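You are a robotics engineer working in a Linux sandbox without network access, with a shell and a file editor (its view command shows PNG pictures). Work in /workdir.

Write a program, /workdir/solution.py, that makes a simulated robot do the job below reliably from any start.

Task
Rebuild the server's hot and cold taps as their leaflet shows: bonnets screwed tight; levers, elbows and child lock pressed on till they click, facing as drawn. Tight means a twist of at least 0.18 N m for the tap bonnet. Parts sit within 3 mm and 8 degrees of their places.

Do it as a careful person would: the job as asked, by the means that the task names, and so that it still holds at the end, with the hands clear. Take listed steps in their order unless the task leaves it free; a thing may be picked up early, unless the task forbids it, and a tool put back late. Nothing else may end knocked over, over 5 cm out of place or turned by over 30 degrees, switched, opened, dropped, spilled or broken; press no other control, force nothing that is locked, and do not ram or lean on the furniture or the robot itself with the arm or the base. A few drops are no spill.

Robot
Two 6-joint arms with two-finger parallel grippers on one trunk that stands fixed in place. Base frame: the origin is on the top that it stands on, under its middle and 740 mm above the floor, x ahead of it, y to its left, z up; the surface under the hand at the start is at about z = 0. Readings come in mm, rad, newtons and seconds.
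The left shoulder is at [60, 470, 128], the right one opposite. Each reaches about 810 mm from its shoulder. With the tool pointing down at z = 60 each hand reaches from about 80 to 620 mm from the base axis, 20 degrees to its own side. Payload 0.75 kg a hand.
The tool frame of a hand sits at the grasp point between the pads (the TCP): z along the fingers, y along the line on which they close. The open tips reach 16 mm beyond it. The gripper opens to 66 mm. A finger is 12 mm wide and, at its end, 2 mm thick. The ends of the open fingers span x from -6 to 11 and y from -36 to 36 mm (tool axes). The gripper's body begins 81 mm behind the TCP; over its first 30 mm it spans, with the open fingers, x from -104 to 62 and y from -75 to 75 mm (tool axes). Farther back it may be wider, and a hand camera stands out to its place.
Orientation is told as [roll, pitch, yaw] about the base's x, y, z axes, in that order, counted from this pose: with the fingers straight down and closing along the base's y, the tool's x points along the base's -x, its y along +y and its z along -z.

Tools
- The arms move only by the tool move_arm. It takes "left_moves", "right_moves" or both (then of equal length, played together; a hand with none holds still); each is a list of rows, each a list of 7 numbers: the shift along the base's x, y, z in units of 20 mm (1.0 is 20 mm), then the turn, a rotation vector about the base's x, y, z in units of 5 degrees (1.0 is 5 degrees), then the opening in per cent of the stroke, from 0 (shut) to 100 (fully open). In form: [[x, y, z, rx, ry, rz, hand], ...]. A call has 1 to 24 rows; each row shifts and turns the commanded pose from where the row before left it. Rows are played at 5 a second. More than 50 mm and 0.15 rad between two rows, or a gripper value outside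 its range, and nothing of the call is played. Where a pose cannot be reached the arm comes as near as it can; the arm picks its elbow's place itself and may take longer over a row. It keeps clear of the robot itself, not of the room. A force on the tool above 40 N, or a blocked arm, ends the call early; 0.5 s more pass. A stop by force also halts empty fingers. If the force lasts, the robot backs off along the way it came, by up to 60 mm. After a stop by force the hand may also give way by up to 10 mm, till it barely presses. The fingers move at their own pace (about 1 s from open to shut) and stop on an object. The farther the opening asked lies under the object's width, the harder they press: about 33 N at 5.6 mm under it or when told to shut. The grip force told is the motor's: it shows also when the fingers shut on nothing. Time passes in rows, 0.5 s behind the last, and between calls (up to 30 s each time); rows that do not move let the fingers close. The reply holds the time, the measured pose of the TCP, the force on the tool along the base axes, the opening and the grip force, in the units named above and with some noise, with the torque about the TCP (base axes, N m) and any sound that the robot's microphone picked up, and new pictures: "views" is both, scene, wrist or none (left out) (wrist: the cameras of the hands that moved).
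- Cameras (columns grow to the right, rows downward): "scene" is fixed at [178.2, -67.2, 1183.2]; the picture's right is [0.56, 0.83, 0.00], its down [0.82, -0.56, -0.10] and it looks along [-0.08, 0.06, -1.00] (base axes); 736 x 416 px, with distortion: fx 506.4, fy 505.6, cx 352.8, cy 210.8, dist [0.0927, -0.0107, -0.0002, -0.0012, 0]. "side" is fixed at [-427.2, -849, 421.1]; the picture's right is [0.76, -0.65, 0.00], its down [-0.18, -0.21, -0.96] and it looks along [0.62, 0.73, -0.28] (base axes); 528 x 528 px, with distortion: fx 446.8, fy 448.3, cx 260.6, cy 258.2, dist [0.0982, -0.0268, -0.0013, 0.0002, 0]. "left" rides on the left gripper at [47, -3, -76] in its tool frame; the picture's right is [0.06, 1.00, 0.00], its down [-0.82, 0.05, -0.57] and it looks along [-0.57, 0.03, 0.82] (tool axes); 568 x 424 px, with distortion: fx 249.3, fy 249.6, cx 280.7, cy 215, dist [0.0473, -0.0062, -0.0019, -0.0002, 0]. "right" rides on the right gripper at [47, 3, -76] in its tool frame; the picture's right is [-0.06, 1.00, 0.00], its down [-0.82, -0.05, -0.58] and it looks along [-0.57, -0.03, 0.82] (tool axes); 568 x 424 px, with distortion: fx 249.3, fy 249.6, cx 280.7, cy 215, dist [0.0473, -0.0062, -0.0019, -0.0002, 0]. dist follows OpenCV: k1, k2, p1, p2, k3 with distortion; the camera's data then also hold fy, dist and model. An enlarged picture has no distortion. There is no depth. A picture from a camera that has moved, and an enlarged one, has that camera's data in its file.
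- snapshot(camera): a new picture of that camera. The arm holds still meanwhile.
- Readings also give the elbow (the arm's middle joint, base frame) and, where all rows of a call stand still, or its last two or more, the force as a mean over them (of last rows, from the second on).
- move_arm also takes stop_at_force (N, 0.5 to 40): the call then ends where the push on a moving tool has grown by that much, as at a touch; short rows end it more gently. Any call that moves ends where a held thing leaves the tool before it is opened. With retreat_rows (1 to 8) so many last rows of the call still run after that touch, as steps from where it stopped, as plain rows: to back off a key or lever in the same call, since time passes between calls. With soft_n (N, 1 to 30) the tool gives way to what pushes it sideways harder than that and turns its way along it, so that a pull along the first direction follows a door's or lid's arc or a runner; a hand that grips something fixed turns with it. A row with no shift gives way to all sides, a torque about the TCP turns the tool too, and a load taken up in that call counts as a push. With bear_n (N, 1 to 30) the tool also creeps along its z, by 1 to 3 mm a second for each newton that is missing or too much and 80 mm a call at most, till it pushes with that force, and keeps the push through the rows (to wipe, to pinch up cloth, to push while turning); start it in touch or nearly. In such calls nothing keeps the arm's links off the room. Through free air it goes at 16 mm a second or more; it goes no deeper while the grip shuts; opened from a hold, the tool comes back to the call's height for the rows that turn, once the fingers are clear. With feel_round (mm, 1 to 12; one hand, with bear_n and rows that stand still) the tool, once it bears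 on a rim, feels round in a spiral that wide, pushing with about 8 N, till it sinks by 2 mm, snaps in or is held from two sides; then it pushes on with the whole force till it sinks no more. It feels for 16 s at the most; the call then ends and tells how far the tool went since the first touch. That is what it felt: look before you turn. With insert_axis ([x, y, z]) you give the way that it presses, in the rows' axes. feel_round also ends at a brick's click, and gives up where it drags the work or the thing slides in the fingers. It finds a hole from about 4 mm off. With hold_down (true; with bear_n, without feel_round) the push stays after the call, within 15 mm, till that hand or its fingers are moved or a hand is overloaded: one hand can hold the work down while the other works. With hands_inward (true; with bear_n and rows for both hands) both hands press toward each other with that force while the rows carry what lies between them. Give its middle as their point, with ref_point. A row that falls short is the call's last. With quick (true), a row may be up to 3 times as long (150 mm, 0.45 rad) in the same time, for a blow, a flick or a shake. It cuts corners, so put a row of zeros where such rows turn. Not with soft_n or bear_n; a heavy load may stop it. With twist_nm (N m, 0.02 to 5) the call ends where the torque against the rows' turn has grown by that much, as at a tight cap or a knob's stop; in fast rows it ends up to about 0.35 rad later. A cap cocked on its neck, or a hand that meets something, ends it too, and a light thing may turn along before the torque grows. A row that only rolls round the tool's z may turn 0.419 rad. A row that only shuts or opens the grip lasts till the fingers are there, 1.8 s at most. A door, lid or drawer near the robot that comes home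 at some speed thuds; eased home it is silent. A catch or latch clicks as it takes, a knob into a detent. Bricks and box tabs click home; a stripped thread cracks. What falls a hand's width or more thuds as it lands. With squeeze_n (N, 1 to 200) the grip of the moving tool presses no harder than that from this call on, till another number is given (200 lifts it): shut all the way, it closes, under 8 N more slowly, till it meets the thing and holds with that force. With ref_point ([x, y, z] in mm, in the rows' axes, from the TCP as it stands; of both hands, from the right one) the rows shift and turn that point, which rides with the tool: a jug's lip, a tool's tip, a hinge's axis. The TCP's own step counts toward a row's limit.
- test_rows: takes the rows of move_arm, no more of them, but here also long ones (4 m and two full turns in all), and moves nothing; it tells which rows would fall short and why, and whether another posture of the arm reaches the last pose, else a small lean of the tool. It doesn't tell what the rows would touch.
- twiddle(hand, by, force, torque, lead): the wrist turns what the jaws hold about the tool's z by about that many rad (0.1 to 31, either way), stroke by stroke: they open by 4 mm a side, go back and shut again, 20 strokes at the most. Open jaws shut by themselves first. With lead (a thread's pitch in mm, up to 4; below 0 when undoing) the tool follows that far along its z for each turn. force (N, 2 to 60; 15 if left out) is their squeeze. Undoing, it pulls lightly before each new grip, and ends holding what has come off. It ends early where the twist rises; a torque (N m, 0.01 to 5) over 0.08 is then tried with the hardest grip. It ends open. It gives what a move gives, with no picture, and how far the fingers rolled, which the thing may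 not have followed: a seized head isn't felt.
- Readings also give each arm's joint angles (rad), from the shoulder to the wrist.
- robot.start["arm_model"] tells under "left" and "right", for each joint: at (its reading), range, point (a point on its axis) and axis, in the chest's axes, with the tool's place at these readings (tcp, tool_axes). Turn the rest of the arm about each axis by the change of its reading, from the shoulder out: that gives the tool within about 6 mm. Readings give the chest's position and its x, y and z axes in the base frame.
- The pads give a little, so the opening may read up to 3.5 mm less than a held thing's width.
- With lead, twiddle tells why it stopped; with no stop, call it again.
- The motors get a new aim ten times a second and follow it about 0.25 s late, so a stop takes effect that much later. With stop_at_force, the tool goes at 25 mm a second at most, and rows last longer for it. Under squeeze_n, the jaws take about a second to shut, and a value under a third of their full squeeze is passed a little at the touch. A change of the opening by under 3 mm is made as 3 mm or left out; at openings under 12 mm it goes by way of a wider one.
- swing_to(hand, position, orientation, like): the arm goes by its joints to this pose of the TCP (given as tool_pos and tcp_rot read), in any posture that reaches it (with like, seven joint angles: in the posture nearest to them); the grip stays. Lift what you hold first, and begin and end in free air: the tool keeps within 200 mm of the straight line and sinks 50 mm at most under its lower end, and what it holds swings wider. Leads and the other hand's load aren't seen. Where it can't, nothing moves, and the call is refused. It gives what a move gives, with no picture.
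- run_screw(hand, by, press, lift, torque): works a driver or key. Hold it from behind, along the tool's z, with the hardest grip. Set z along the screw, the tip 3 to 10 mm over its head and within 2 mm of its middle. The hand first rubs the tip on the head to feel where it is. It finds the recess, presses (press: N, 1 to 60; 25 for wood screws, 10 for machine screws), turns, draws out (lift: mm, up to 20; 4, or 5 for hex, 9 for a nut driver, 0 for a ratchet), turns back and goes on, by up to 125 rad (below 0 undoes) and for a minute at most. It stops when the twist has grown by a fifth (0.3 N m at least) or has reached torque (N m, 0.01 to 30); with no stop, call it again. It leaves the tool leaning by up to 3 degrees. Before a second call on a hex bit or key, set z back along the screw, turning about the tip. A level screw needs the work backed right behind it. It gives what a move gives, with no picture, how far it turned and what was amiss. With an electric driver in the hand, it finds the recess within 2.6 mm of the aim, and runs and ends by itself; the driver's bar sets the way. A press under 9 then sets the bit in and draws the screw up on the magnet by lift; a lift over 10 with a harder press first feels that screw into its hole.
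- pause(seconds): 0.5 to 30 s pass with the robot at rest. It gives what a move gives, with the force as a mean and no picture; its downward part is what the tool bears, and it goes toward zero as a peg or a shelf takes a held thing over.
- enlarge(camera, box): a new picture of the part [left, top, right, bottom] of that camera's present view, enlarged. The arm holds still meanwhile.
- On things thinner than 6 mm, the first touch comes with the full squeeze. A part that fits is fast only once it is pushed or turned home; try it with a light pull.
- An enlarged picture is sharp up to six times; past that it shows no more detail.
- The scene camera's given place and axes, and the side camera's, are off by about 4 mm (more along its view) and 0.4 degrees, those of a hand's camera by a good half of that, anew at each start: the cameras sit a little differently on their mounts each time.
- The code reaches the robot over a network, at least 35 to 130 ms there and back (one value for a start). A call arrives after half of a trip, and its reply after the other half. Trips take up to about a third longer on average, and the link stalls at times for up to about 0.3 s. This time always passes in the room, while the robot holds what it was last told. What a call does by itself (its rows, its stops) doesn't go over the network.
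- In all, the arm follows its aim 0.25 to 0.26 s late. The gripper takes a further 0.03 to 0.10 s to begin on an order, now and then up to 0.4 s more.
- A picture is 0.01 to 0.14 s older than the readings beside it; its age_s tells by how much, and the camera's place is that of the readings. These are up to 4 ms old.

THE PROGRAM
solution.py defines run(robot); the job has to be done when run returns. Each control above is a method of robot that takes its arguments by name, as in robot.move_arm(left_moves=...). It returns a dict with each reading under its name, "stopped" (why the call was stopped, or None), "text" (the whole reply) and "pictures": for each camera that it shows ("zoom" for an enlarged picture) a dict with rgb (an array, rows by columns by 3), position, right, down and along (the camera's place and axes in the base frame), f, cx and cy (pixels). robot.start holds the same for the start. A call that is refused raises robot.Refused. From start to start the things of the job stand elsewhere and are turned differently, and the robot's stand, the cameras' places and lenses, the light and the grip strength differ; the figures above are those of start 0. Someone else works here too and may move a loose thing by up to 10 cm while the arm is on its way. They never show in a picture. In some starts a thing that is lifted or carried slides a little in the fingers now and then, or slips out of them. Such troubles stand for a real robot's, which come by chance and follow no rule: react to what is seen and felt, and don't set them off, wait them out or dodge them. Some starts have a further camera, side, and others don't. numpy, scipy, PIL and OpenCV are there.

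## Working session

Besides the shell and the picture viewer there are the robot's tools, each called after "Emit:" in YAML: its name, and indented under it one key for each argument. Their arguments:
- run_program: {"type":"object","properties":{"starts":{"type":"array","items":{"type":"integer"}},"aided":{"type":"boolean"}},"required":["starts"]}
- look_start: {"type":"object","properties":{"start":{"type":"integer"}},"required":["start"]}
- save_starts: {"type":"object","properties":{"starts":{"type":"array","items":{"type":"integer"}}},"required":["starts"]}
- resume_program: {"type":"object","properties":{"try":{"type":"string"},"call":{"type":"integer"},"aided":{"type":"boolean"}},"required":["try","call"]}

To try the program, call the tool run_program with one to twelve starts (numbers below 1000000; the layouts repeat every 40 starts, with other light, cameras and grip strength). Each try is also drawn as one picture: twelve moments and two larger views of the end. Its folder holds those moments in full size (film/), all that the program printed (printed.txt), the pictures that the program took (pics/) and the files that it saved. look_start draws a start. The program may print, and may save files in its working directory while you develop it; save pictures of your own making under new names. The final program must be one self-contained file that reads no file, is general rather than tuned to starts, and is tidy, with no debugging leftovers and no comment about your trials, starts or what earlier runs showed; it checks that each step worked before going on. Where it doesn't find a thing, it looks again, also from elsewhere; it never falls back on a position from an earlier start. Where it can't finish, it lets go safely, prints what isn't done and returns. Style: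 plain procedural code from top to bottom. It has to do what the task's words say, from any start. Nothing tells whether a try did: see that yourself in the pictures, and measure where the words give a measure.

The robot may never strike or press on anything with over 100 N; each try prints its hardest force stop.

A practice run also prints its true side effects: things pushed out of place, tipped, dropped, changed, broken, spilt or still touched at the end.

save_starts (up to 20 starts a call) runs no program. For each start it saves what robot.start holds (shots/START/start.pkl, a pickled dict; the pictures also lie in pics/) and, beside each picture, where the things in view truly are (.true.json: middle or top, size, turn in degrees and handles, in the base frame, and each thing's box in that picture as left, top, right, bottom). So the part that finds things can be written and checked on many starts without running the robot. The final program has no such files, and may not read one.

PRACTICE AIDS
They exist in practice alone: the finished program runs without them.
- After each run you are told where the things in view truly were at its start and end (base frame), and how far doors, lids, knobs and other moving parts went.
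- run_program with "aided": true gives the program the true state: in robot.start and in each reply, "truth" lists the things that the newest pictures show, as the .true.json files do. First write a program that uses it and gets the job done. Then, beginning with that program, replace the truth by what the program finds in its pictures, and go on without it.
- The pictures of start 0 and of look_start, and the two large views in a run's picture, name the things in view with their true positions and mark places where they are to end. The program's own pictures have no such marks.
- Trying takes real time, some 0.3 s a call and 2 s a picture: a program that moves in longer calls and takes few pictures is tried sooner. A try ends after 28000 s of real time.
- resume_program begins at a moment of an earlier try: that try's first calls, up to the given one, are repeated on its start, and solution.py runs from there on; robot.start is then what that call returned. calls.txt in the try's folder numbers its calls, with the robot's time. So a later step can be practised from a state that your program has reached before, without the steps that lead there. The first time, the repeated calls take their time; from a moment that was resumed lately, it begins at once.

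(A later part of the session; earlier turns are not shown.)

```bash
cd /workdir && cat src/j_handling.py src/k_fastening.py
```

```text
# ---------------------------------------------------------------------------------- handling

def miss(arm, goal):
    """How far the pinch lies from where it should: across, and up or down."""
    error = apply(arm.pose, PINCH) - apply(goal, PINCH)
    return norm(error[:2]), abs(error[2])


def settle(job, arm, goal, across=0.7, along=1.2):
    """Corrects the tool's place a few times. Tells whether it ends at least fairly near."""
    for _ in range(5):
        if np.less(miss(arm, goal), (across, along)).all() or not glide(job, arm, goal, 6.0):
            break
    return np.less(miss(arm, goal), (across + 1.5, along + 2)).all()


def withdraw(job, arm, height=35):
    glide(job, arm, lifted(arm.pose, height), 8)
    if not arm.order_known:
        renew_order(job, arm)


def let_go(job, arm, opening, height=35):
    """Takes the strain off the arm, opens the fingers and lifts the hand."""
    set_grip(job, arm, arm.opening)
    set_grip(job, arm, opening)
    job.in_hand = None
    withdraw(job, arm, height)


def look_at_part(job, arm, part, reach, in_front=()):
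    """Fits a loose part anew in a close picture. Tells whether it is still there."""
    shape, middle = SHAPES[part.kind], place_of(part)
    view = hand_view(job, arm, round_about(middle, footprint(part.kind) / 2 + 15 + reach))
    screens = solid(placed(UNIT, job.unit)) + fitted_pieces(job) + list(in_front)
    screens += block_pieces(job) if part.kind != "ring" else []
    pose = part.pose
    if part.kind == "spring" and pose[2, 2] < 0.5:
        pose, reach = on_glitter(view, pose, reach), 1.5
    found = locate(view, shape, [pose], reach, 0.6, part.spread, screens)
    if found.quality < 0.7:
        poses = [lifted(pose, height) for height in (-7, -3.5, 3.5, 7)]
        other = locate(view, shape, poses, reach, 0.6, np.maximum(part.spread, (0, 0, 2.5, 1, 1, 0)),
                       screens, keep=4)
        found = other if other.quality > found.quality + 0.12 else found
    if found.quality < (0.3 if colour_share(view, part.kind, found.pose, screens) > 0.2 else 0.55):
        return False
    part.pose = found.pose
    return True


def held_shape(arm, plan):
    """Rubber is flattened between the fingers."""
    share = min(arm.width / plan.way.width, 1.0) if KINDS[plan.part.kind].soft else 1.0
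    flatten = inv(plan.held) @ np.diag([1, max(share, 0.85), 1, 1]) @ plan.held
    return placed(SHAPES[plan.part.kind], flatten)


def look_in_hand(job, plan, more=()):
    """Fits the held part anew: it may have slid between the pads, or swung about them.
    Returns the picture, which also shows some more points, or None if the part is gone."""
    arm, part = plan.arm, plan.part
    shape, about = held_shape(arm, plan), arm.pose @ frame(PINCH)
    points = apply(arm.pose @ plan.held, inner_points(SHAPES[part.kind]))
    view = hand_view(job, arm, np.vstack([points, round_about(about[:3, 3], 28), *more]))
    scale, widths = scale_at(view, about[:3, 3]), (5, 4, 2.5, 1.5, 1, 1)
    spin, spins = (1.5, [0]) if KINDS[part.kind].round else (4, [-10, 0, 10])
    found = fit(view, shape, arm.pose @ plan.held, about, (1, 0.3, 1.5, 1.5, 3, spin), None, widths, 0.6)
    if found.quality < 0.72 * plan.quality:
        trials, merit = [], max(found.quality + 0.08, 0.42)
        for angle, depth, turn in product(range(-32, 33, 8), (-5, 0, 5), spins):
            pose = about @ frame((0, 0, depth), (0, angle, turn)) @ frame(-PINCH) @ plan.held
            score, shift = best_shift(view, shape, pose, 4 * scale, max(1, round(scale / 2)), 1.0)
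            trials.append((score, swung(view, pose, about[:3, 3], shift)))
        for _, pose in sorted(trials, key=lambda trial: -trial[0])[:3]:
            other = fit(view, shape, pose, about, (2, 0.6, 2.5, 2, 5, spin + 0.5), None, widths, 0.6)
            moved = six_of(inv(plan.held) @ inv(arm.pose) @ other.pose)
            worth = other.quality - 0.2 * norm(moved[3:]) - 0.012 * norm(moved[:3])
            if worth > merit:
                found, merit = other, worth
    if found.quality < 0.35 or arm.width < 0.4 * plan.way.width:
        return None
    plan.held, plan.quality = inv(arm.pose) @ found.pose, (plan.quality + found.quality) / 2
    return view


def close_on(job, plan):
    """Shuts the fingers on the part, which centres it between them."""
    arm, part = plan.arm, plan.part
    shut(job, arm, KINDS[part.kind].squeeze)
    plan.held, plan.quality = inv(arm.pose) @ part.pose, 0.75
    plan.held[1, 3] -= apply(plan.held @ plan.way.grip, PINCH)[1]
    job.in_hand = plan


def pick(job, plan):
    """Takes up a part. Tells whether it is in the hand."""
    arm, part, way = plan.arm, plan.part, plan.way
    take_turn(job, arm)
    hover = hover_height(part, way.grip)
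    top = heights_of(SHAPES[part.kind], part.pose)[1] - apply(part.pose @ way.grip, PINCH)[2]
    plan.start = part.pose @ way.grip
    done = travel(job, arm, joints_for(arm, lifted(plan.start, hover)), way.width + ROOM_FOR_FINGERS)
    for height, reach in ((top + 8, 12), (1.5, 4)):
        if done and not look_at_part(job, arm, part, reach):
            job.failed_grips.append((plan.start, 2))
            part.near = False
            withdraw(job, arm, 15)
            return False
        plan.start = part.pose @ way.grip
        done = done and glide(job, arm, lifted(plan.start, height), 6)
    if not (done and settle(job, arm, plan.start)):
        job.failed_grips.append((plan.start, 4 if done else 20))
        part.near = False
        withdraw(job, arm, hover)
        return False
    close_on(job, plan)
    forget(job, [part])
    for height, step in ((12, 3), (hover, 8)):
        glide(job, arm, lifted(plan.start, height), step)
    if look_in_hand(job, plan):
        return True
    job.failed_grips.append((plan.start, 4))
    put_back(job, plan)
    return False


def put_back(job, plan):
    """Lets go of whatever is in the hand where the part was taken up, and counts it as lost."""
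    arm, part = plan.arm, plan.part
    if holds_something(job, arm):
        above = lifted(plan.start, hover_height(part, plan.way.grip))
        if norm(miss(arm, above)) < 10 or travel(job, arm, joints_for(arm, above), load=load_of(plan)):
            glide(job, arm, lifted(plan.start, 3), 5, free=False)
    let_go(job, arm, plan.way.width + ROOM_FOR_FINGERS)
    job.dropped.add(part.kind)
    job.things.append(thing(part.kind, part.pose))


def load_of(plan):
    return covering_balls(placed(SHAPES[plan.part.kind], plan.held), 3)


def carry(job, plan):
    """Brings the held part over its target. Returns the pose that it is to get, or None."""
    arm, target = plan.arm, plan.target
    for _ in range(4):
        held = plan.held
        costs = goal_costs(job, arm, plan.part, inv(held), arm.width, target, 10)
        if costs.min() == np.inf:
            break
        goal = target.poses[costs.argmin()]
        above = target.above[costs.argmin()] @ inv(held) @ KINDS[plan.part.kind].cant
        arrived = travel(job, arm, joints_for(arm, above), load=load_of(plan))
        plan.view = look_in_hand(job, plan, [round_about(goal[:3, 3], 70)])
        if plan.view is None:
            break
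        if arrived and norm(six_of(inv(held) @ plan.held)[3:]) < 0.12:
            return goal
    return None


def unit_shift(job, view, point, screens=()):
    """The small motion by which a picture shows the unit off its place, near some point."""
    found = fit(view, UNIT, job.unit, frame(point), (3, 3, 1.5, 0.4, 0.4, 0.4),
                screens=fitted_pieces(job) + list(screens))
    return found.pose @ inv(job.unit) if found.quality > 0.35 else np.eye(4)


def stir_down(job, arm, start, goal, radius, rows=20):
    """Lowers the tool in small circles, so that the held part's edge doesn't stick on a rim."""
    share = np.arange(1, rows + 1) / rows
    angle, size = np.arange(rows) * 2 * np.pi / 5, radius * np.minimum(1, 2 * (1 - share))
    places = start[:3, 3] + np.outer(share, goal[:3, 3] - start[:3, 3])
    places[:, :2] += size[:, None] * np.c_[np.cos(angle), np.sin(angle)]
    path = joints_for(arm, pose_of(np.tile(goal[:3, :3], (rows, 1, 1)), places))
    return follow(job, arm, path, free=False)


def feel_way_in(job, arm):
    """Lets the hand feel round till the held part sinks onto its post."""
    play(job, arm, [arm.order] * 3, bear_n=6, feel_round=4, insert_axis=[0, 0, -1])
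    renew_order(job, arm)


def lower(job, plan, goal, attempt):
    """Lowers the held part onto its tap, aiming by what the hand's camera shows.
    Returns how far the tool stays over its goal, or None if the part is gone."""
    arm, spec, point = plan.arm, KINDS[plan.part.kind], goal[:3, 3]

    def aim(height):
        screens = placed(SHAPES[plan.part.kind], arm.pose @ plan.held)
        lead = spec.lead * unit(np.cross(arm.pose[:3, 1], [0, 0, -1]))
        lead += spec.short * unit((arm.shoulder - point) * [1, 1, 0])
        seen = unit_shift(job, plan.view, point, screens) @ goal
        return frame(lead + [0, 0, height - spec.let_go]) @ seen @ inv(plan.held) @ spec.cant

    if spec.by_feel:
        shut(job, arm, 25)
    for height in sorted({spec.clear + 4, spec.mouth + 4}, reverse=True):
        glide(job, arm, aim(height), 6)
        plan.view = look_in_hand(job, plan, [round_about(point, 40)])
        if plan.view is None:
            return None
    start = aim(spec.mouth + 1.5)
    glide(job, arm, start, 3)
    settle(job, arm, start, 0.5, 1.5)
    end = lifted(start, spec.let_go - spec.mouth - 1.5)
    if spec.by_feel and attempt and angle_between(goal[:3, 0], job.unit[:3, 0]) < 3:
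        feel_way_in(job, arm)
    elif spec.stir:
        stir_down(job, arm, start, end, spec.stir + 0.35 * attempt)
    else:
        glide(job, arm, end, 1)
        settle(job, arm, end, 0.45, 0.9)
    return apply(arm.pose, PINCH)[2] - apply(end, PINCH)[2]


def insert(job, plan):
    """Puts the held part on its tap, lifting it for another try where it sticks on an edge.
    Tells whether it was let go there."""
    arm, spec = plan.arm, KINDS[plan.part.kind]
    for attempt in range(3):
        goal = carry(job, plan)
        if goal is None:
            break
        clicks = job.clicks
        gap = lower(job, plan, goal, attempt)
        if gap is not None and (gap < 3.2 or (attempt == 2 and not (spec.top and gap > 6))):
            plan.part.pose, plan.part.clicked = arm.pose @ plan.held, job.clicks > clicks
            let_go(job, arm, max(arm.width, plan.way.width) + spec.opens)
            return True
        withdraw(job, arm, spec.clear + 8 - spec.let_go)
    return False


def put_down(job, plan):
    """Puts the held part down on the top. Tells whether it got there."""
    goal = carry(job, plan)
    if goal is None:
        return False
    arm, part, pose = plan.arm, plan.part, goal @ inv(plan.held)
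    glide(job, arm, lifted(pose, 6), 6)
    settle(job, arm, lifted(pose, 6), 2, 1.5)
    glide(job, arm, lifted(pose, -0.5), 1.5, free=False)
    let_go(job, arm, plan.way.width + ROOM_FOR_FINGERS + 4, 45)
    job.dropped.add(part.kind)
    job.things.append(thing(part.kind, goal))
    return True


def way_out(job, plan, spring):
    """The level shift that takes a hooked spring to where there is the most room round it."""
    arm, angles = plan.arm, np.radians(range(0, 360, 10))
    shifts = np.vstack([far * np.c_[np.cos(angles), np.sin(angles), 0 * angles] for far in (25, 40, 55)])
    ends, load = place_of(spring) + shifts, covering_balls(placed(SHAPES["stem"], plan.held), 1.5)
    rooms = [clearance(job, arm, joints_for(arm, straight(arm.pose, frame(shift) @ arm.pose, 5)),
                       arm.width, [spring], load).min() for shift in shifts]
    free = np.min([distance_to(piece, ends + [0, 0, height])
                   for piece, _ in obstacles(job, [spring]) for height in (40, 70)], 0)
    plate = placed(UNIT, job.unit)[1]
    beyond = (np.abs(apply(inv(plate.at), ends)) - plate.half)[:, :2].max(1)
    merits = (np.minimum(free, 40) + 10 * np.minimum(rooms, 0) - norm(shifts, axis=1) / 10
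              - np.select([beyond < -10, beyond < 14], [0, 40], 20))
    return shifts[merits.argmax()]


def hook_out(job, plan):
    """Puts the held stem's end into a spring and draws that into the open."""
    arm, spring, goal = plan.arm, plan.target.hooked, carry(job, plan)
    if goal is None:
        return False
    in_spring = inv(frame(spring.pose[:3, 3])) @ goal

    def aim(back):
        return frame(spring.pose[:3, 3]) @ in_spring @ frame((0, 0, back)) @ inv(plan.held)

    found = True
    for back, reach in ((35, 8), (16, 3)):
        glide(job, arm, aim(back), 6)
        found = found and look_in_hand(job, plan) and look_at_part(
            job, arm, spring, reach, placed(SHAPES["stem"], arm.pose @ plan.held))
    if found and settle(job, arm, aim(13), 0.5, 1.5) and glide(job, arm, aim(0), 2):
        shift = way_out(job, plan, spring)
        spring.pose = frame(shift + 2 * unit(shift)) @ spring.pose
        glide(job, arm, aim(0), 2.5)
        spring.pose = frame(-2 * unit(shift)) @ spring.pose
        glide(job, arm, aim(0), 1)
    for back, step in ((16, 2), (75, 8)):
        glide(job, arm, aim(back), step)
    spring.near = False
    return True


def move_part(job, plan):
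    """Carries out a plan. Tells whether the part was let go at its target."""
    if not pick(job, plan):
        return False
    if plan.target.hooked and hook_out(job, plan):
        plan.target = tap_target(job, "stem", wanted(job, "stem")[0])
    if not plan.target.hooked and (insert if plan.target.side else put_down)(job, plan):
        return True
    put_back(job, plan)
    return False


# --------------------------------------------------------------------------------- fastening

STIFFNESS = np.array([43, 265, 227, 10, 37, 10.4])
THREAD_PITCH = 2.0
ROLL_RANGE = 140.0


def inspect(job, arm, part, side, height):
    """Fits a part on a tap anew, if need be from a second side. Tells whether it was seen."""
    point, finds = seat_of(job, part.kind, side, max(KINDS[part.kind].seat + 10, 78))[:3, 3], []
    for anew in (False, True):
        if max([found.quality for found in finds], default=0) < 0.6 and go_look(job, arm, point, 65, anew):
            view = hand_view(job, arm, round_about(point, 45 if KINDS[part.kind].round else 60))
            finds.append(find_on_tap(job, view, part, side, height))
    found = max(finds, key=lambda found: found.quality, default=None)
    if found is None or found.quality < (0.6 if KINDS[part.kind].grey else 0.45):
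        return False
    part.pose, part.quality = found.pose, found.quality
    return True


def find_on_tap(job, view, part, side, height):
    """The best fit of a part on a tap: upright near some height, or else perched at any slant."""
    spec, shape = KINDS[part.kind], SHAPES[part.kind]
    turn = 0 if spec.round else turn_of(job, part)
    others = imagined(job, [other for other in job.things if other is not part])
    expected = seat_of(job, part.kind, side, height, turn)
    shift = unit_shift(others, view, apply(expected, middle_of(shape)), placed(shape, expected))
    view.pose = inv(shift) @ view.pose
    screens = placed(UNIT, job.unit) + fitted_pieces(others)
    poses = [seat_of(job, part.kind, side, height + up, turn + more) for up in (0, -1, 1)
             for more in ((0,) if spec.round else range(-40, 41, 8))]
    spread = (0.4, 0.4, 2, 1.5, 1.5, 1) if spec.round else (1, 1, 2, 3, 3, 5)
    if part.kind == "spring":
        return locate(view, shape, poses, 1.5, 0.6, (1, 1, 1, 4, 4, 1), screens, keep=3)
    found = locate(view, shape, poses, 0, 0.6, spread, screens, keep=3)
    if not spec.round and found.quality < 0.75:
        poses = [seat_of(job, part.kind, side, height, turn + more) for more in range(48, 313, 8)]
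        other = locate(view, shape, poses, 0, 0.6, spread, screens, keep=3)
        found = other if other.quality > found.quality + 0.05 else found
    if colour_share(view, part.kind, found.pose, screens) > 0.6 and (
            colour_outside(view, part.kind, found.pose) < 0.1):
        found.quality = max(found.quality, 0.7)
    if found.quality < 0.7:
        top, tilts, reach = (spec.mouth, (10, 25, 40, 60), 9) if part.kind != "ring" else (82, (14, 27, 38), 5)
        poses = [seat_of(job, part.kind, side, top - down, turn)
                 @ swing(middle_of(shape), tilt * np.array([np.cos(a), np.sin(a), 0]))
                 for down in (0, 6) for tilt in tilts for a in np.radians(range(0, 360, 30))]
        perched = locate(view, shape, poses, reach, 0.7, PERCHED, screens, keep=6)
        if perched.quality > max(found.quality + 0.04 + reach / 100, 0.55):
            found = perched
    if colour_share(view, part.kind, found.pose, screens) < 0.4:
        found.quality -= 0.28
    return found


def sits(job, part, side, rise):
    """Whether a part is on its tap's axis, at most by some height over its seat."""
    off = inv(seat_of(job, part.kind, side)) @ part.pose
    return norm(off[:2, 3]) < 3 and off[2, 3] < rise and angle_between(off[:3, 2], [0, 0, 1]) < 9


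def turn_of(job, part):
    return heading((inv(job.unit) @ part.pose)[:3, 0])


def rise_of(job, part):
    """How far a part on a tap stands over its seat."""
    return (inv(job.unit) @ part.pose)[2, 3] - KINDS[part.kind].seat


def over(arm, point, roll, in_tool=PINCH):
    """The tool on a point, as upright as the arm's reach allows."""
    for lean in range(0, 30, 2):
        if joints_for(arm, pointing(arm, point + [0, 0, 25], lean, 0, in_tool))[2] > 0.45:
            break
    return pointing(arm, point, lean, roll, in_tool)


def come_down_on(job, arm, part, height, roll, opening, in_tool=PINCH):
    """Brings the tool to some height on a fitted part's axis. Returns that point, or None."""
    point = seat_of(job, part.kind, part.side)[:3, 3] + [0, 0, height]
    top = max(heights_of(SHAPES[part.kind], part.pose)[1], 108 * (part.kind == "bonnet"))
    above = np.array([0, 0, top + 14 - point[2]])
    take_turn(job, arm)
    if not travel(job, arm, joints_for(arm, over(arm, point + above, roll, in_tool)), opening):
        return None
    point = apply(unit_shift(job, hand_view(job, arm, round_about(point, 60)), point), point)
    goal = over(arm, point, roll, in_tool)
    for rise in (min(above[2], 18) / 2, 0):
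        glide(job, arm, lifted(goal, rise), 5)
    if settle(job, arm, goal):
        return point
    withdraw(job, arm)
    return None


def twist(job, arm, point, first, last, sink=0.0):
    """Rolls the tool about the upright through a point. Returns by how much the wrist then lags."""
    count = int(abs(last - first) / 7.5) + 1
    poses = [over(arm, point - [0, 0, sink * share], first + (last - first) * share)
             for share in np.arange(1, count + 1) / count]
    path = joints_for(arm, np.array(poses))
    follow(job, arm, path, free=False)
    return path[-1, 5] - arm.q[5]


def screw_down(job, part):
    """Runs a bonnet down with a light grip, then tightens it in small steps with a hard one."""
    arm = nearest_arm(job, part.pose[:3, 3])
    for _ in range(10):
        rise = rise_of(job, part)
        free_turn = min((rise - 0.6) / THREAD_PITCH * 360, 2 * ROLL_RANGE)
        point = come_down_on(job, arm, part, rise + 10.5, ROLL_RANGE, 46)
        if point is None:
            continue
        tight = False
        if free_turn > 40:
            shut(job, arm, 12)
            twist(job, arm, point, ROLL_RANGE, ROLL_RANGE - free_turn, free_turn / 360 * THREAD_PITCH)
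        else:
            shut(job, arm, 200)
            roll, lags = ROLL_RANGE, [0.0]
            while not tight and roll > -ROLL_RANGE:
                step = 5 if lags[-1] < 0.015 else 1.5
                lags.append(twist(job, arm, point, roll, roll - step))
                roll, tight = roll - step, lags[-1] > 0.04 or min(lags[-5:]) > 0.025
                point = point - [0, 0, step / 360 * THREAD_PITCH]
        let_go(job, arm, 46)
        if not inspect(job, arm, part, part.side, KINDS["bonnet"].seat + rise - 1):
            return False
        if tight:
            return rise_of(job, part) < 1.5
    return False


def push_ring_down(job, arm, part):
    """Pushes a ring that sticks on the tap's neck down to its seat, with a finger on either side."""
    roll = (heading(part.pose[:3, 2]) - heading(part.pose[:3, 3] - arm.shoulder)) % 180 - 90
    height = heights_of(SHAPES["ring"], part.pose)[1] + 2 - KINDS["ring"].seat
    point = come_down_on(job, arm, part, height, roll, 31, TIP)
    if point is not None:
        start = over(arm, point, roll, TIP)
        stir_down(job, arm, start, lifted(start, 7 - height), 1.0)
        withdraw(job, arm, 40)


def level_ring(job, arm, part):
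    """Takes a ring that hangs askew on the rim lightly by its sides, and eases it over the rim."""
    low = unit(part.pose[:3, 2] * [1, 1, 0])
    axis, tilt = np.cross([0, 0, 1], low), angle_between(part.pose[:3, 2], [0, 0, 1])
    roll = (heading(low) - heading(part.pose[:3, 3] - arm.shoulder) + 90) % 180 - 90
    middle, seat = place_of(part), seat_of(job, "ring", part.side)[:3, 3]
    point = come_down_on(job, arm, part, middle[2] - seat[2], roll, 44, PINCH - [0, 0, 1.5])
    if point is None:
        return
    upright, off_axis = over(arm, point, roll, PINCH - [0, 0, 1.5]), (middle - seat) @ low

    def holding(aside, height, slope):
        return (frame(aside * low + [0, 0, height - middle[2]])
                @ swing(point, (slope - tilt / 2) * axis) @ upright)

    glide(job, arm, holding(off_axis, middle[2], tilt), 2)
    settle(job, arm, holding(off_axis, middle[2], tilt))
    set_grip(job, arm, 35.4, squeeze_n=200)
    stages = [arm.pose, holding(-0.3, RIM_Z + 0.8, 9), holding(-0.6, RIM_Z - 2.5, 0), holding(0, 73, 0)]
    path = np.vstack([straight(a, b, 1.0, 2.0) for a, b in zip(stages, stages[1:])])
    follow(job, arm, joints_for(arm, path), free=False)
    let_go(job, arm, 44, 45)


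def seat_ring(job, part):
    arm = nearest_arm(job, part.pose[:3, 3])
    for attempt in range(8):
        if sits(job, part, part.side, 2):
            return True
        askew = angle_between(part.pose[:3, 2], [0, 0, 1]) > (19 if attempt % 2 == 0 else 12)
        (level_ring if askew else push_ring_down)(job, arm, part)
        if not inspect(job, arm, part, part.side, KINDS["ring"].seat):
            return False
    return sits(job, part, part.side, 3)


def align(job, part):
    """Turns a lever or an elbow on its post till it faces as drawn."""
    spec, arm = KINDS[part.kind], nearest_arm(job, part.pose[:3, 3])
    way = spec.holds[0]
    for _ in range(4):
        turn = turn_of(job, part)
        if abs(turn) < 2.5:
            return True
        last = heading(job.unit[:3, 0]) - heading(part.pose[:3, 3] - arm.shoulder)
        last = min(last + np.arange(-360, 361, 180), key=lambda roll: abs(roll + 0.6 * turn))
        first, last = last + turn, np.clip(last, -160, 160)
        height = rise_of(job, part) + way.frames[0][2, 3]
        point = come_down_on(job, arm, part, height, first, way.width + 12)
        if point is not None:
            shut(job, arm, min(spec.squeeze, 10))
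            twist(job, arm, point, first, last)
            let_go(job, arm, way.width + 12)
            part.pose = part.pose @ frame(degrees=(0, 0, last - first))
        if not inspect(job, arm, part, part.side, spec.seat + 1):
            return False
    return abs(turn_of(job, part)) < 6


def press(job, part):
    """Pushes on a part, harder each time, till it clicks. Tells whether it bore the fingers."""
    arm, (height, opening) = nearest_arm(job, part.pose[:3, 3]), KINDS[part.kind].top
    point = come_down_on(job, arm, part, height + 4, 0, opening, TIP)
    if point is None:
        return False
    clicks = job.clicks
    touching = glide(job, arm, over(arm, point - [0, 0, 6], 0, TIP), 1.5, free=False)
    orders = joints_for(arm, arm.order)
    nudged = tool_pose(arm, arm.q + 1e-4 * np.eye(6)) @ np.r_[TIP, 1]
    per_newton = (apply(arm.pose, TIP)[2] - nudged[:, 2]) / 0.1 / STIFFNESS
    for force in (20, 30, 38, 46):
        if touching and job.clicks == clicks:
            shares = np.array([0.4, 0.7, 0.9, 1, 1, 1, 1, 1, 1, 0.5, 0])[:, None]
            touching = play(job, arm, tool_pose(arm, orders + shares * force * per_newton))
    part.clicked, borne = job.clicks > clicks, apply(arm.pose, TIP)[2] > point[2] - 11
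    withdraw(job, arm, 25)
    return borne


def press_home(job, part):
    """Turns a part as drawn and presses it till it clicks, or else has borne every push on its seat."""
    spec, arm, pushes = KINDS[part.kind], nearest_arm(job, part.pose[:3, 3]), 0
    for _ in range(3):
        if not part.clicked and (spec.round or align(job, part)):
            pushes += press(job, part)
        if not inspect(job, arm, part, part.side, spec.seat + 1 - part.clicked) and not part.clicked:
            return False
        if part.clicked or (pushes == 3 and sits(job, part, part.side, 1.3)):
            return spec.round or abs(turn_of(job, part)) < 8
    return False


def fasten(job, part):
    if part.kind == "bonnet":
        return screw_down(job, part)
    if part.kind == "ring":
        return seat_ring(job, part)
    return KINDS[part.kind].top is None or press_home(job, part)
```

```bash
cd /workdir && cat src/d_arms.py src/e_room.py src/l_job.py
```

```text
# -------------------------------------------------------------------------------------- arms
# Joint angles q are the true ones, counted alike for both arms; a reading is q - offsets.

HANDS = ("left", "right")
FINGERS_DOWN = np.diag([-1.0, 1.0, -1.0])
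LOWEST = np.array([-2.4, -1.6, 0.3, -2.3, 0.3, -2.9])
HIGHEST = np.array([2.4, 1.17, 2.85, 2.3, 2.12, 2.9])
FRICTION = np.array([2.2, 3.5, 7.0, 1.5, 2.5, 2.0]) / 1000
STROKE = 66.0


def read_pose(reply, hand):
    axes = Rotation.from_euler("xyz", reply[hand + "_tcp_rot"]).as_matrix() @ FINGERS_DOWN
    return pose_of(axes, reply[hand + "_tool_pos"])


def arm_links(arm, q):
    """The tool's pose, the elbow and the wrist for one or many sets of joint angles."""
    yaw, rise = q[..., 0], q[..., 1] + arm.bend
    elbow = arm.shoulder + arm.upper * np.stack(
        [np.cos(yaw) * np.sin(rise), np.sin(yaw) * np.sin(rise), np.cos(rise)], -1)
    forearm = Rotation.from_euler("ZY", np.stack([yaw, q[..., 1] + q[..., 2] - np.pi / 2], -1))
    wrist = elbow + arm.fore * forearm.apply([1, 0, 0])
    axes = (forearm * Rotation.from_euler("XYX", q[..., 3:])).as_matrix()
    axes = axes[..., [2, 1, 0]] * [-1, 1, 1]
    return pose_of(axes, wrist + arm.tool * axes[..., 2]), elbow, wrist


def tool_pose(arm, q):
    return arm_links(arm, q)[0]


def joints_for(arm, pose):
    """Joint angles for one or many poses; too far a pose gets the arm stretched straight."""
    wrist = pose[..., :3, 3] - arm.tool * pose[..., :3, 2] - arm.shoulder
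    far = norm(wrist, axis=-1)
    upper, fore = arm.upper, arm.fore
    at_shoulder = np.arccos(np.clip((far ** 2 + upper ** 2 - fore ** 2) / (2 * far * upper), -1, 1))
    at_elbow = np.arccos(np.clip((upper ** 2 + fore ** 2 - far ** 2) / (2 * upper * fore), -1, 1))
    yaw = np.arctan2(wrist[..., 1], wrist[..., 0])
    shoulder = np.arccos(wrist[..., 2] / far) - at_shoulder - arm.bend
    elbow = np.pi - at_elbow + arm.bend
    forearm = Rotation.from_euler("ZY", np.stack([yaw, shoulder + elbow - np.pi / 2], -1))
    hand = Rotation.from_matrix((pose[..., :3, :3] * [-1, 1, 1])[..., [2, 1, 0]])
    return np.concatenate([np.stack([yaw, shoulder, elbow], -1),
                           (forearm.inv() * hand).as_euler("XYX")], -1)


def in_range(arm, q):
    q = q - arm.offsets
    return ((q > LOWEST) & (q < HIGHEST)).all(-1)


def make_arm(start, hand):
    model = start["arm_model"][hand]
    shoulder, elbow, wrist = np.array(model["point"])[[1, 3, 5]]
    upper = elbow - shoulder
    out = np.cross(model["axis"][1], [0, 0, 1])
    picture = start["pictures"][hand]
    read = read_pose(start, hand)
    arm = Record(hand=hand, side=np.sign(shoulder[1]),
                 shoulder=shoulder + np.round(start["chest position"]), upper=norm(upper),
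                 bend=np.arctan2(upper @ out, upper[2]) - model["at"][1],
                 fore=norm(wrist - elbow), tool=norm(model["tcp"] - wrist),
                 offsets=np.zeros(6), given_mount=inv(read) @ camera_pose(picture),
                 lens=make_view(picture), order=read, order_known=False, opening=STROKE,
                 lag=np.zeros(6))
    arm.mount = arm.given_mount
    return arm


def take_readings(job, reply):
    job.reply = reply
    for arm in job.arms:
        arm.q = joints_for(arm, read_pose(reply, arm.hand)) + arm.offsets
        arm.pose = tool_pose(arm, arm.q)
        arm.width = reply[arm.hand + "_width"]
    return reply


def drag(arm, q):
    """How far the joints' orders lie beyond them: a part for weight, and a part for friction."""
    pose, _, wrist = arm_links(arm, q)
    wrist, tool = (norm(p[..., :2] - arm.shoulder[:2], axis=-1) for p in (wrist, pose[..., :3, 3]))
    weight, friction = np.zeros(np.shape(q)), np.zeros(np.shape(q)) + FRICTION
    weight[..., 1] = 0.001 - 2.45e-5 * (wrist + tool)
    weight[..., 2] = -0.0045 - 6e-5 * (tool - wrist)
    friction[..., 1] += 1.6e-5 * (wrist + tool)
    return weight + arm.lag, friction


def orders_for(arm, path):
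    """Joint orders that lead along a path although each joint sticks within a band of friction."""
    orders, rest, sense = [], arm.q, np.zeros(6)
    for q, weight, friction in zip(path, *drag(arm, np.array(path))):
        moves = np.abs(q - rest) > 7e-4
        sense = np.where(moves, np.sign(q - rest), sense)
        rest = np.where(moves, q, rest)
        orders.append(q - arm.offsets + weight + sense * friction)
    return np.array(orders), sense


def play(job, arm, poses, **options):
    """Orders a run of poses, one a row. Tells whether it was played to its end."""
    rows, last = [], arm.order
    for pose in poses:
        shift = pose[:3, 3] - last[:3, 3]
        turn = Rotation.from_matrix(pose[:3, :3] @ last[:3, :3].T).as_rotvec()
        count = int(max(norm(shift) / 48, norm(turn) / 0.145)) + 1
        row = np.r_[shift / 20 / count, np.degrees(turn) / 5 / count, arm.opening / STROKE * 100]
        rows += [[float(x) for x in row]] * count
        last = pose
    for first in range(0, len(rows), 24):
        reply = job.robot.move_arm(**{arm.hand + "_moves": rows[first:first + 24]}, **options)
        take_readings(job, reply)
        job.clicks += "snap" in reply["text"]
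        if reply["stopped"] or "out of reach" in reply["text"]:
            arm.order, arm.order_known = resting_order(arm), False
            if "commanded pose is now the measured one" in reply["text"]:
                arm.order = read_pose(reply, arm.hand)
            return False
    arm.order = last
    return True


def resting_order(arm):
    return tool_pose(arm, arm.q - arm.offsets + drag(arm, arm.q)[0])


def renew_order(job, arm):
    """The ordered pose drifts, and after a stop it is known only roughly. In free air, this sets
    it anew."""
    order = resting_order(arm)
    angles = Rotation.from_matrix(order[:3, :3] @ FINGERS_DOWN).as_euler("xyz")
    try:
        take_readings(job, job.robot.swing_to(
            hand=arm.hand, position=order[:3, 3].tolist(), orientation=angles.tolist(),
            like=job.reply[arm.hand + "_joint angles"]))
        arm.order, arm.order_known = order, True
    except job.robot.Refused:
        pass


def follow(job, arm, path, free=True, **options):
    """Moves through a list of joint angles, one a row."""
    orders, sense = orders_for(arm, path)
    done = play(job, arm, tool_pose(arm, orders), **options)
    if done and free:
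        arm.lag = np.clip(arm.lag + 0.35 * np.abs(sense) * (path[-1] - arm.q), -0.03, 0.03)
    return done


def straight(start, goal, step, degrees=7.0):
    """Poses along the straight line, without its start."""
    shift = goal[:3, 3] - start[:3, 3]
    turn = Rotation.from_matrix(goal[:3, :3] @ start[:3, :3].T).as_rotvec()
    count = int(max(norm(shift) / step, np.degrees(norm(turn)) / degrees)) + 1
    share = np.arange(1, count + 1)[:, None] / count
    return pose_of(Rotation.from_rotvec(turn * share).as_matrix() @ start[:3, :3],
                   start[:3, 3] + shift * share)


def glide(job, arm, goal, step=15.0, **options):
    """Moves the tool straight to a pose."""
    return follow(job, arm, joints_for(arm, straight(arm.pose, goal, step)), **options)


def set_grip(job, arm, opening, **options):
    arm.opening = float(np.clip(opening, 0, STROKE))
    return play(job, arm, [resting_order(arm)], **options)


def shut(job, arm, squeeze):
    """Shuts the fingers and waits till they hold."""
    set_grip(job, arm, 0, squeeze_n=squeeze)
    for _ in range(3):
        if job.reply[arm.hand + "_gripper_force"] < 0.6 * min(squeeze, 25):
            take_readings(job, job.robot.pause(seconds=0.6))


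def holds_something(job, arm):
    """Waits till the shutting fingers stand, and tells whether there is something between them."""
    for _ in range(8):
        width = arm.width
        take_readings(job, job.robot.pause(seconds=0.6))
        if width - arm.width < 0.3:
            break
    return arm.width > 1.5


def hand_view(job, arm, points=None):
    """A picture from the hand's camera, enlarged as far as still shows some points."""
    lens = arm.lens
    lens.pose = arm.pose @ arm.mount
    u = np.array([(0, 0), lens.size]) if points is None else pixels(lens, points)
    view = make_view(shrunk(take_picture(job, arm.hand, lens, u, 4.0), 560), lens.pose)
    for cuts in (FINGER_CUTS[:2], FINGER_CUTS[1:3], FINGER_CUTS[2:4]):
        corners = np.array([(c[i], c[j], c[0]) for c in cuts for i in (1, 2) for j in (3, 4)])
        for finger in finger_points(corners, arm.width):
            mask_out(view, apply(arm.pose, finger), 2 + view.f / (150 if cuts[0, 0] > 0 else 50))
    return view


def take_picture(job, camera, lens, u, most):
    """The part of a camera's view that holds the pixels u."""
    size = np.array(lens.size, float)
    low, high = np.clip(u.min(0), 0, size), np.clip(u.max(0), 0, size)
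    share = max(((high - low) / size).max(), 1 / most)
    if share > 0.9:
        return job.robot.snapshot(camera=camera)["pictures"][camera]
    corner = np.clip((low + high - share * size) / 2, 0, size - share * size)
    window = [int(round(x)) for x in np.r_[corner, corner + share * size]]
    return job.robot.enlarge(camera=camera, box=window)["pictures"]["zoom"]


# ---------------------------------------------------------------------------- keeping clear

OVER_TAPS = 150.0


def robot_body(job):
    pieces = [turned([(0, 48), (62, 48)]), turned([(62, 38), (105, 38)]),
              turned([(0, 22), (700, 22)], at=frame((0, 0, 95), (0, -20, 0)))]
    for arm in job.arms:
        foot = frame(arm.shoulder * [1, 1, 0])
        pieces += placed([turned([(0, 103), (22, 103)]), turned([(22, 68), (165, 68)]),
                          box((60, 60, 28), frame((-125, 0, 28)))], foot)
    return pieces


def obstacles(job, without=()):
    """Pieces that the arms keep clear of, each with its margin."""
    found = [(piece, 8.0) for piece in robot_body(job)]
    if job.unit is not None:
        found += [(piece, 0.5) for piece in placed(UNIT, job.unit) if piece.form != "drawn"]
    for thing in job.things:
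        if not any(thing is other for other in without):
            found += [(piece, thing.doubt) for piece in placed(SHAPES[thing.kind], thing.pose)]
    return found


def clearance(job, arm, q, width, without=(), load=()):
    """The least room round hand, forearm and load, less the margins, for rows of joint angles."""
    poses, elbow, wrist = arm_links(arm, q)
    balls = np.vstack([hand_balls(width)] + list(load))
    centres = np.einsum("nij,mj->nmi", poses[:, :3, :3], balls[:, :3]) + poses[:, None, :3, 3]
    share = np.linspace(0.15, 1, 6)[:, None]
    centres = np.concatenate([centres, wrist[:, None] + (elbow - wrist)[:, None] * share], 1)
    radii = np.r_[balls[:, 3] + balls[:, 4], np.full(6, 48.0)]
    room = (centres[..., 2] - radii).min(1) - 0.5
    room = np.minimum(np.minimum(room, 10 * room), 30.0)
    low, high = centres.min(0), centres.max(0)
    for piece, margin in obstacles(job, without):
        middle = apply(piece.at, piece.middle)
        near = norm(np.clip(middle, low, high) - middle, axis=1) < norm(piece.half) + radii + 20
        if near.any():
            gaps = distance_to(piece, centres[:, near]) - radii[near] - margin
            room = np.minimum(room, gaps.min(1))
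    return room


def joint_line(arm, a, b, step=40.0, angle=0.125):
    """Rows that lead from one set of joint angles to another."""
    poses = tool_pose(arm, np.linspace(a, b, 9))
    length = norm(np.diff(poses[:, :3, 3], axis=0), axis=1).max() * 8
    turn = norm(six_of(inv(poses[:-1]) @ poses[1:])[:, 3:], axis=1).max() * 8
    return np.linspace(a, b, int(max(length / step, turn / angle)) + 2)[1:]


def raised(arm, q, height):
    """A posture with the tool over its present place, or drawn back, at least at some height."""
    pose = tool_pose(arm, q)
    if pose[2, 3] >= height:
        return q
    inward = unit((arm.shoulder - pose[:3, 3]) * [1, 1, 0])
    for back in np.arange(0, 200, 5.0):
        higher = joints_for(arm, frame(inward * back + [0, 0, height - pose[2, 3]]) @ pose)
        if higher[2] > min(q[2] - 0.05, 0.5):
            break
    return np.clip(higher, LOWEST + arm.offsets, HIGHEST + arm.offsets)


def drawn_in(arm, yaw):
    """The posture in which an arm waits, high and near its shoulder."""
    return np.array([yaw, -0.42, 1.8, 0, 1.76, 0])


def room_along(job, arm, corners, width, load):
    """The least room on each leg of a way."""
    return [clearance(job, arm, np.vstack([a, joint_line(arm, a, b, 8)]), width, (), load).min()
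            for a, b in zip(corners, corners[1:])]


def backed_out(job, arm, q, width, load):
    """A posture drawn back along the fingers, where that clears the way up past a lever's handle."""
    outs = [joints_for(arm, tool_pose(arm, q) @ frame((0, 0, -back))) for back in (25, 50, 75)]
    outs = [q] + [out for out in outs if in_range(arm, out) and out[2] > 0.4]
    rooms = [min(room_along(job, arm, [q, out, raised(arm, out, OVER_TAPS)], width, load) + [7]) - i / 4
             for i, out in enumerate(outs)]
    return outs[np.argmax(rooms)]


def route(job, arm, goal, width, load):
    """The corners of a way to some joint angles over whatever stands between, or None."""
    ends = np.array([backed_out(job, arm, q, width, load) for q in (arm.q, goal)])
    tight = np.minimum(clearance(job, arm, ends, width, (), load) - 2, 0)
    lowest, best = tool_pose(arm, ends)[:, 2, 3].max() + 15, (-np.inf, None)
    for height, inward in [(0, 0), (110, 0), (150, 0), (190, 0), (250, 0), (330, 0), (190, 1), (330, 1)]:
        height = max(height, lowest)
        up, down = ([q, raised(arm, q, min(height, OVER_TAPS)), raised(arm, q, height)] for q in ends)
        corners = up + [drawn_in(arm, q[0]) for q in ends if inward] + down[::-1]
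        rooms = room_along(job, arm, corners, width, load)
        spares = min(rooms[:2]) - tight[0], min(rooms[2:-2]) - 14, min(rooms[-2:]) - tight[1]
        if min(spares) > best[0] and spares[2] > -3:
            best = min(spares), [arm.q] + corners + [goal]
        if best[0] >= 0:
            break
    return best[1]


def travel(job, arm, goal, opening=None, load=()):
    """Goes to some joint angles, and arrives moving down; slowly where there is little room."""
    width, path = arm.width if opening is None else opening, []
    renew_order(job, arm)
    corners = route(job, arm, goal, width, load)
    if corners is None:
        return False
    for i, room in enumerate(room_along(job, arm, corners, width, load)):
        step = 10 if room < 8 else 20 if i > len(corners) - 4 else 40
        if np.abs(corners[i + 1] - corners[i]).max() > 1e-3:
            path.append(joint_line(arm, corners[i], corners[i + 1], step))
    arm.opening = arm.opening if opening is None else opening
    return follow(job, arm, np.vstack(path))


def park(job, arm):
    goal = drawn_in(arm, 0.3 * arm.side)
    if np.abs(arm.q - goal).max() > 0.1:
        travel(job, arm, goal)


def take_turn(job, arm):
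    """Only one arm works at a time."""
    for other in job.arms:
        if other is not arm:
            park(job, other)



# ----------------------------------------------------------------------------------- the job

def note_on_tap(job, arm, part, side):
    """Looks how a part has come to lie on a tap: in its place or perched. Tells whether it is there."""
    spec = KINDS[part.kind]
    rise = 6 if part.kind == "bonnet" else 1 if spec.top else 0
    if not inspect(job, arm, part, side, spec.seat + rise):
        job.dropped.add(part.kind)
        return False
    forget(job, [other for other in loose(job, part.kind) if norm(place_of(other) - place_of(part)) < 20])
    job.things.append(part)
    if sits(job, part, side, rise + 4.5) or part.kind == "ring":
        part.side, part.doubt = side, 0.5
    else:
        part.side, part.spread, part.near, part.quality = None, PERCHED, True, 1.5
    return True


def check_tap(job, arm, part, side):
    """Notes a part that was left on a tap. If it is gone, spring and stem may have gone with it:
    they count as lost where the part under them is seen."""
    if note_on_tap(job, arm, part, side) or part.kind not in ("spring", "ring", "bonnet"):
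        return
    inner = [other for name in ("spring", "stem", "cup") for other in job.things
             if other.kind == name and other.side == side]
    for other in inner:
        if inspect(job, arm, other, side, KINDS[other.kind].seat):
            return
        forget(job, [other])
        job.dropped.add(other.kind)
    job.things += inner


def look_for_strays(job, arm, name):
    """A part that got away may have come to lie on a tap."""
    for side in wanted(job, name):
        note_on_tap(job, arm, thing(name, seat_of(job, name, side)), side)


def bring_part(job, name):
    """Makes the next move with the loose parts of one kind, or first has a close look at them.
    Tells whether there is such a move."""
    plan = choose_plan(job, name)
    unsure = [plan.part, plan.target.hooked] if plan else likeliest(job, name)
    unsure = [part for part in unsure if part and not part.near]
    if unsure:
        look_closer(job, unsure[0], plan and plan.arm)
    elif plan is None:
        return False
    elif move_part(job, plan):
        if plan.target.side:
            check_tap(job, plan.arm, plan.part, plan.target.side)
    elif plan.held is not None and norm((plan.arm.pose - job.unit)[:2, 3]) < 150:
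        look_for_strays(job, plan.arm, plan.part.kind)
    return True


def kinds_to_do(job):
    return [name for name, spec in KINDS.items()
            if sum(part.kind == name and part.fast for part in job.things) < len(spec.sides)]


def assemble(job):
    """Fits and fastens the parts in the leaflet's order. Returns why it had to give up, if so."""
    steps, setbacks, searches = Counter(), Counter(), Counter()
    while kinds_to_do(job):
        name = kinds_to_do(job)[0]
        placed_part = next((p for p in job.things if p.kind == name and p.side and not p.fast), None)
        steps[name] += 1
        if steps[name] > 50 or setbacks[name] > 3:
            return f"The {name} would not go home."
        if placed_part:
            placed_part.fast = fasten(job, placed_part)
            if not placed_part.fast:
                setbacks[name] += 1
                forget(job, [placed_part])
                check_tap(job, nearest_arm(job, place_of(placed_part)), placed_part, placed_part.side)
        elif loose(job, name):
            if not bring_part(job, name):
                return f"No grip reaches the {name}."
        elif searches[name] < 6:
            searches[name] += 1
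            look_for_strays(job, job.arms[searches[name] % 2], name)
            if missing(job, [name]):
                search(job, [name], searches[name] > 1)
        else:
            return f"The {name} was not found."
    return None


def prepare(job):
    """Measures cameras and arms, and finds the things. Tells whether the tap unit is among them."""
    for arm in job.arms:
        measure_mount(arm, make_view(job.robot.start["pictures"][arm.hand]))
        renew_order(job, arm)
        drawn, parked = drawn_in(arm, arm.q[0]), drawn_in(arm, 0.3 * arm.side)
        follow(job, arm, np.vstack([joint_line(arm, arm.q, drawn), joint_line(arm, drawn, parked)]))
    if not (find_fixtures(job) and calibrate(job)):
        return False
    for arm in job.arms:
        park(job, arm)
    job.scene = align_scene(job)
    for everywhere in (False, True):
        if missing(job, KINDS):
            search(job, list(KINDS), everywhere)
    return True


def stand_back(job):
    """Lets go of whatever is still held, and parks the arms."""
    if job.in_hand:
        put_back(job, job.in_hand)
    for arm in job.arms:
        if arm.opening == 0 and arm.width > 1.5:
            let_go(job, arm, arm.width + ROOM_FOR_FINGERS)
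        park(job, arm)


def run(robot):
    job = Record(robot=robot, arms=[make_arm(robot.start, hand) for hand in HANDS], unit=None,
                 things=[], scene=None, scene_shift=np.eye(4), dropped=set(), found_empty=[],
                 failed_grips=[], clicks=0, in_hand=None)
    take_readings(job, robot.start)
    try:
        hindrance = assemble(job) if prepare(job) else "The tap unit was not found."
    except (robot.Refused, ValueError) as trouble:
        hindrance = f"The work was broken off: {trouble}."
    if hindrance:
        print(hindrance, "Not done:", ", ".join(kinds_to_do(job)))
    else:
        print("Both taps are rebuilt.")
    try:
        stand_back(job)
    except robot.Refused as trouble:
        print(f"The arms could not be parked: {trouble}")
```

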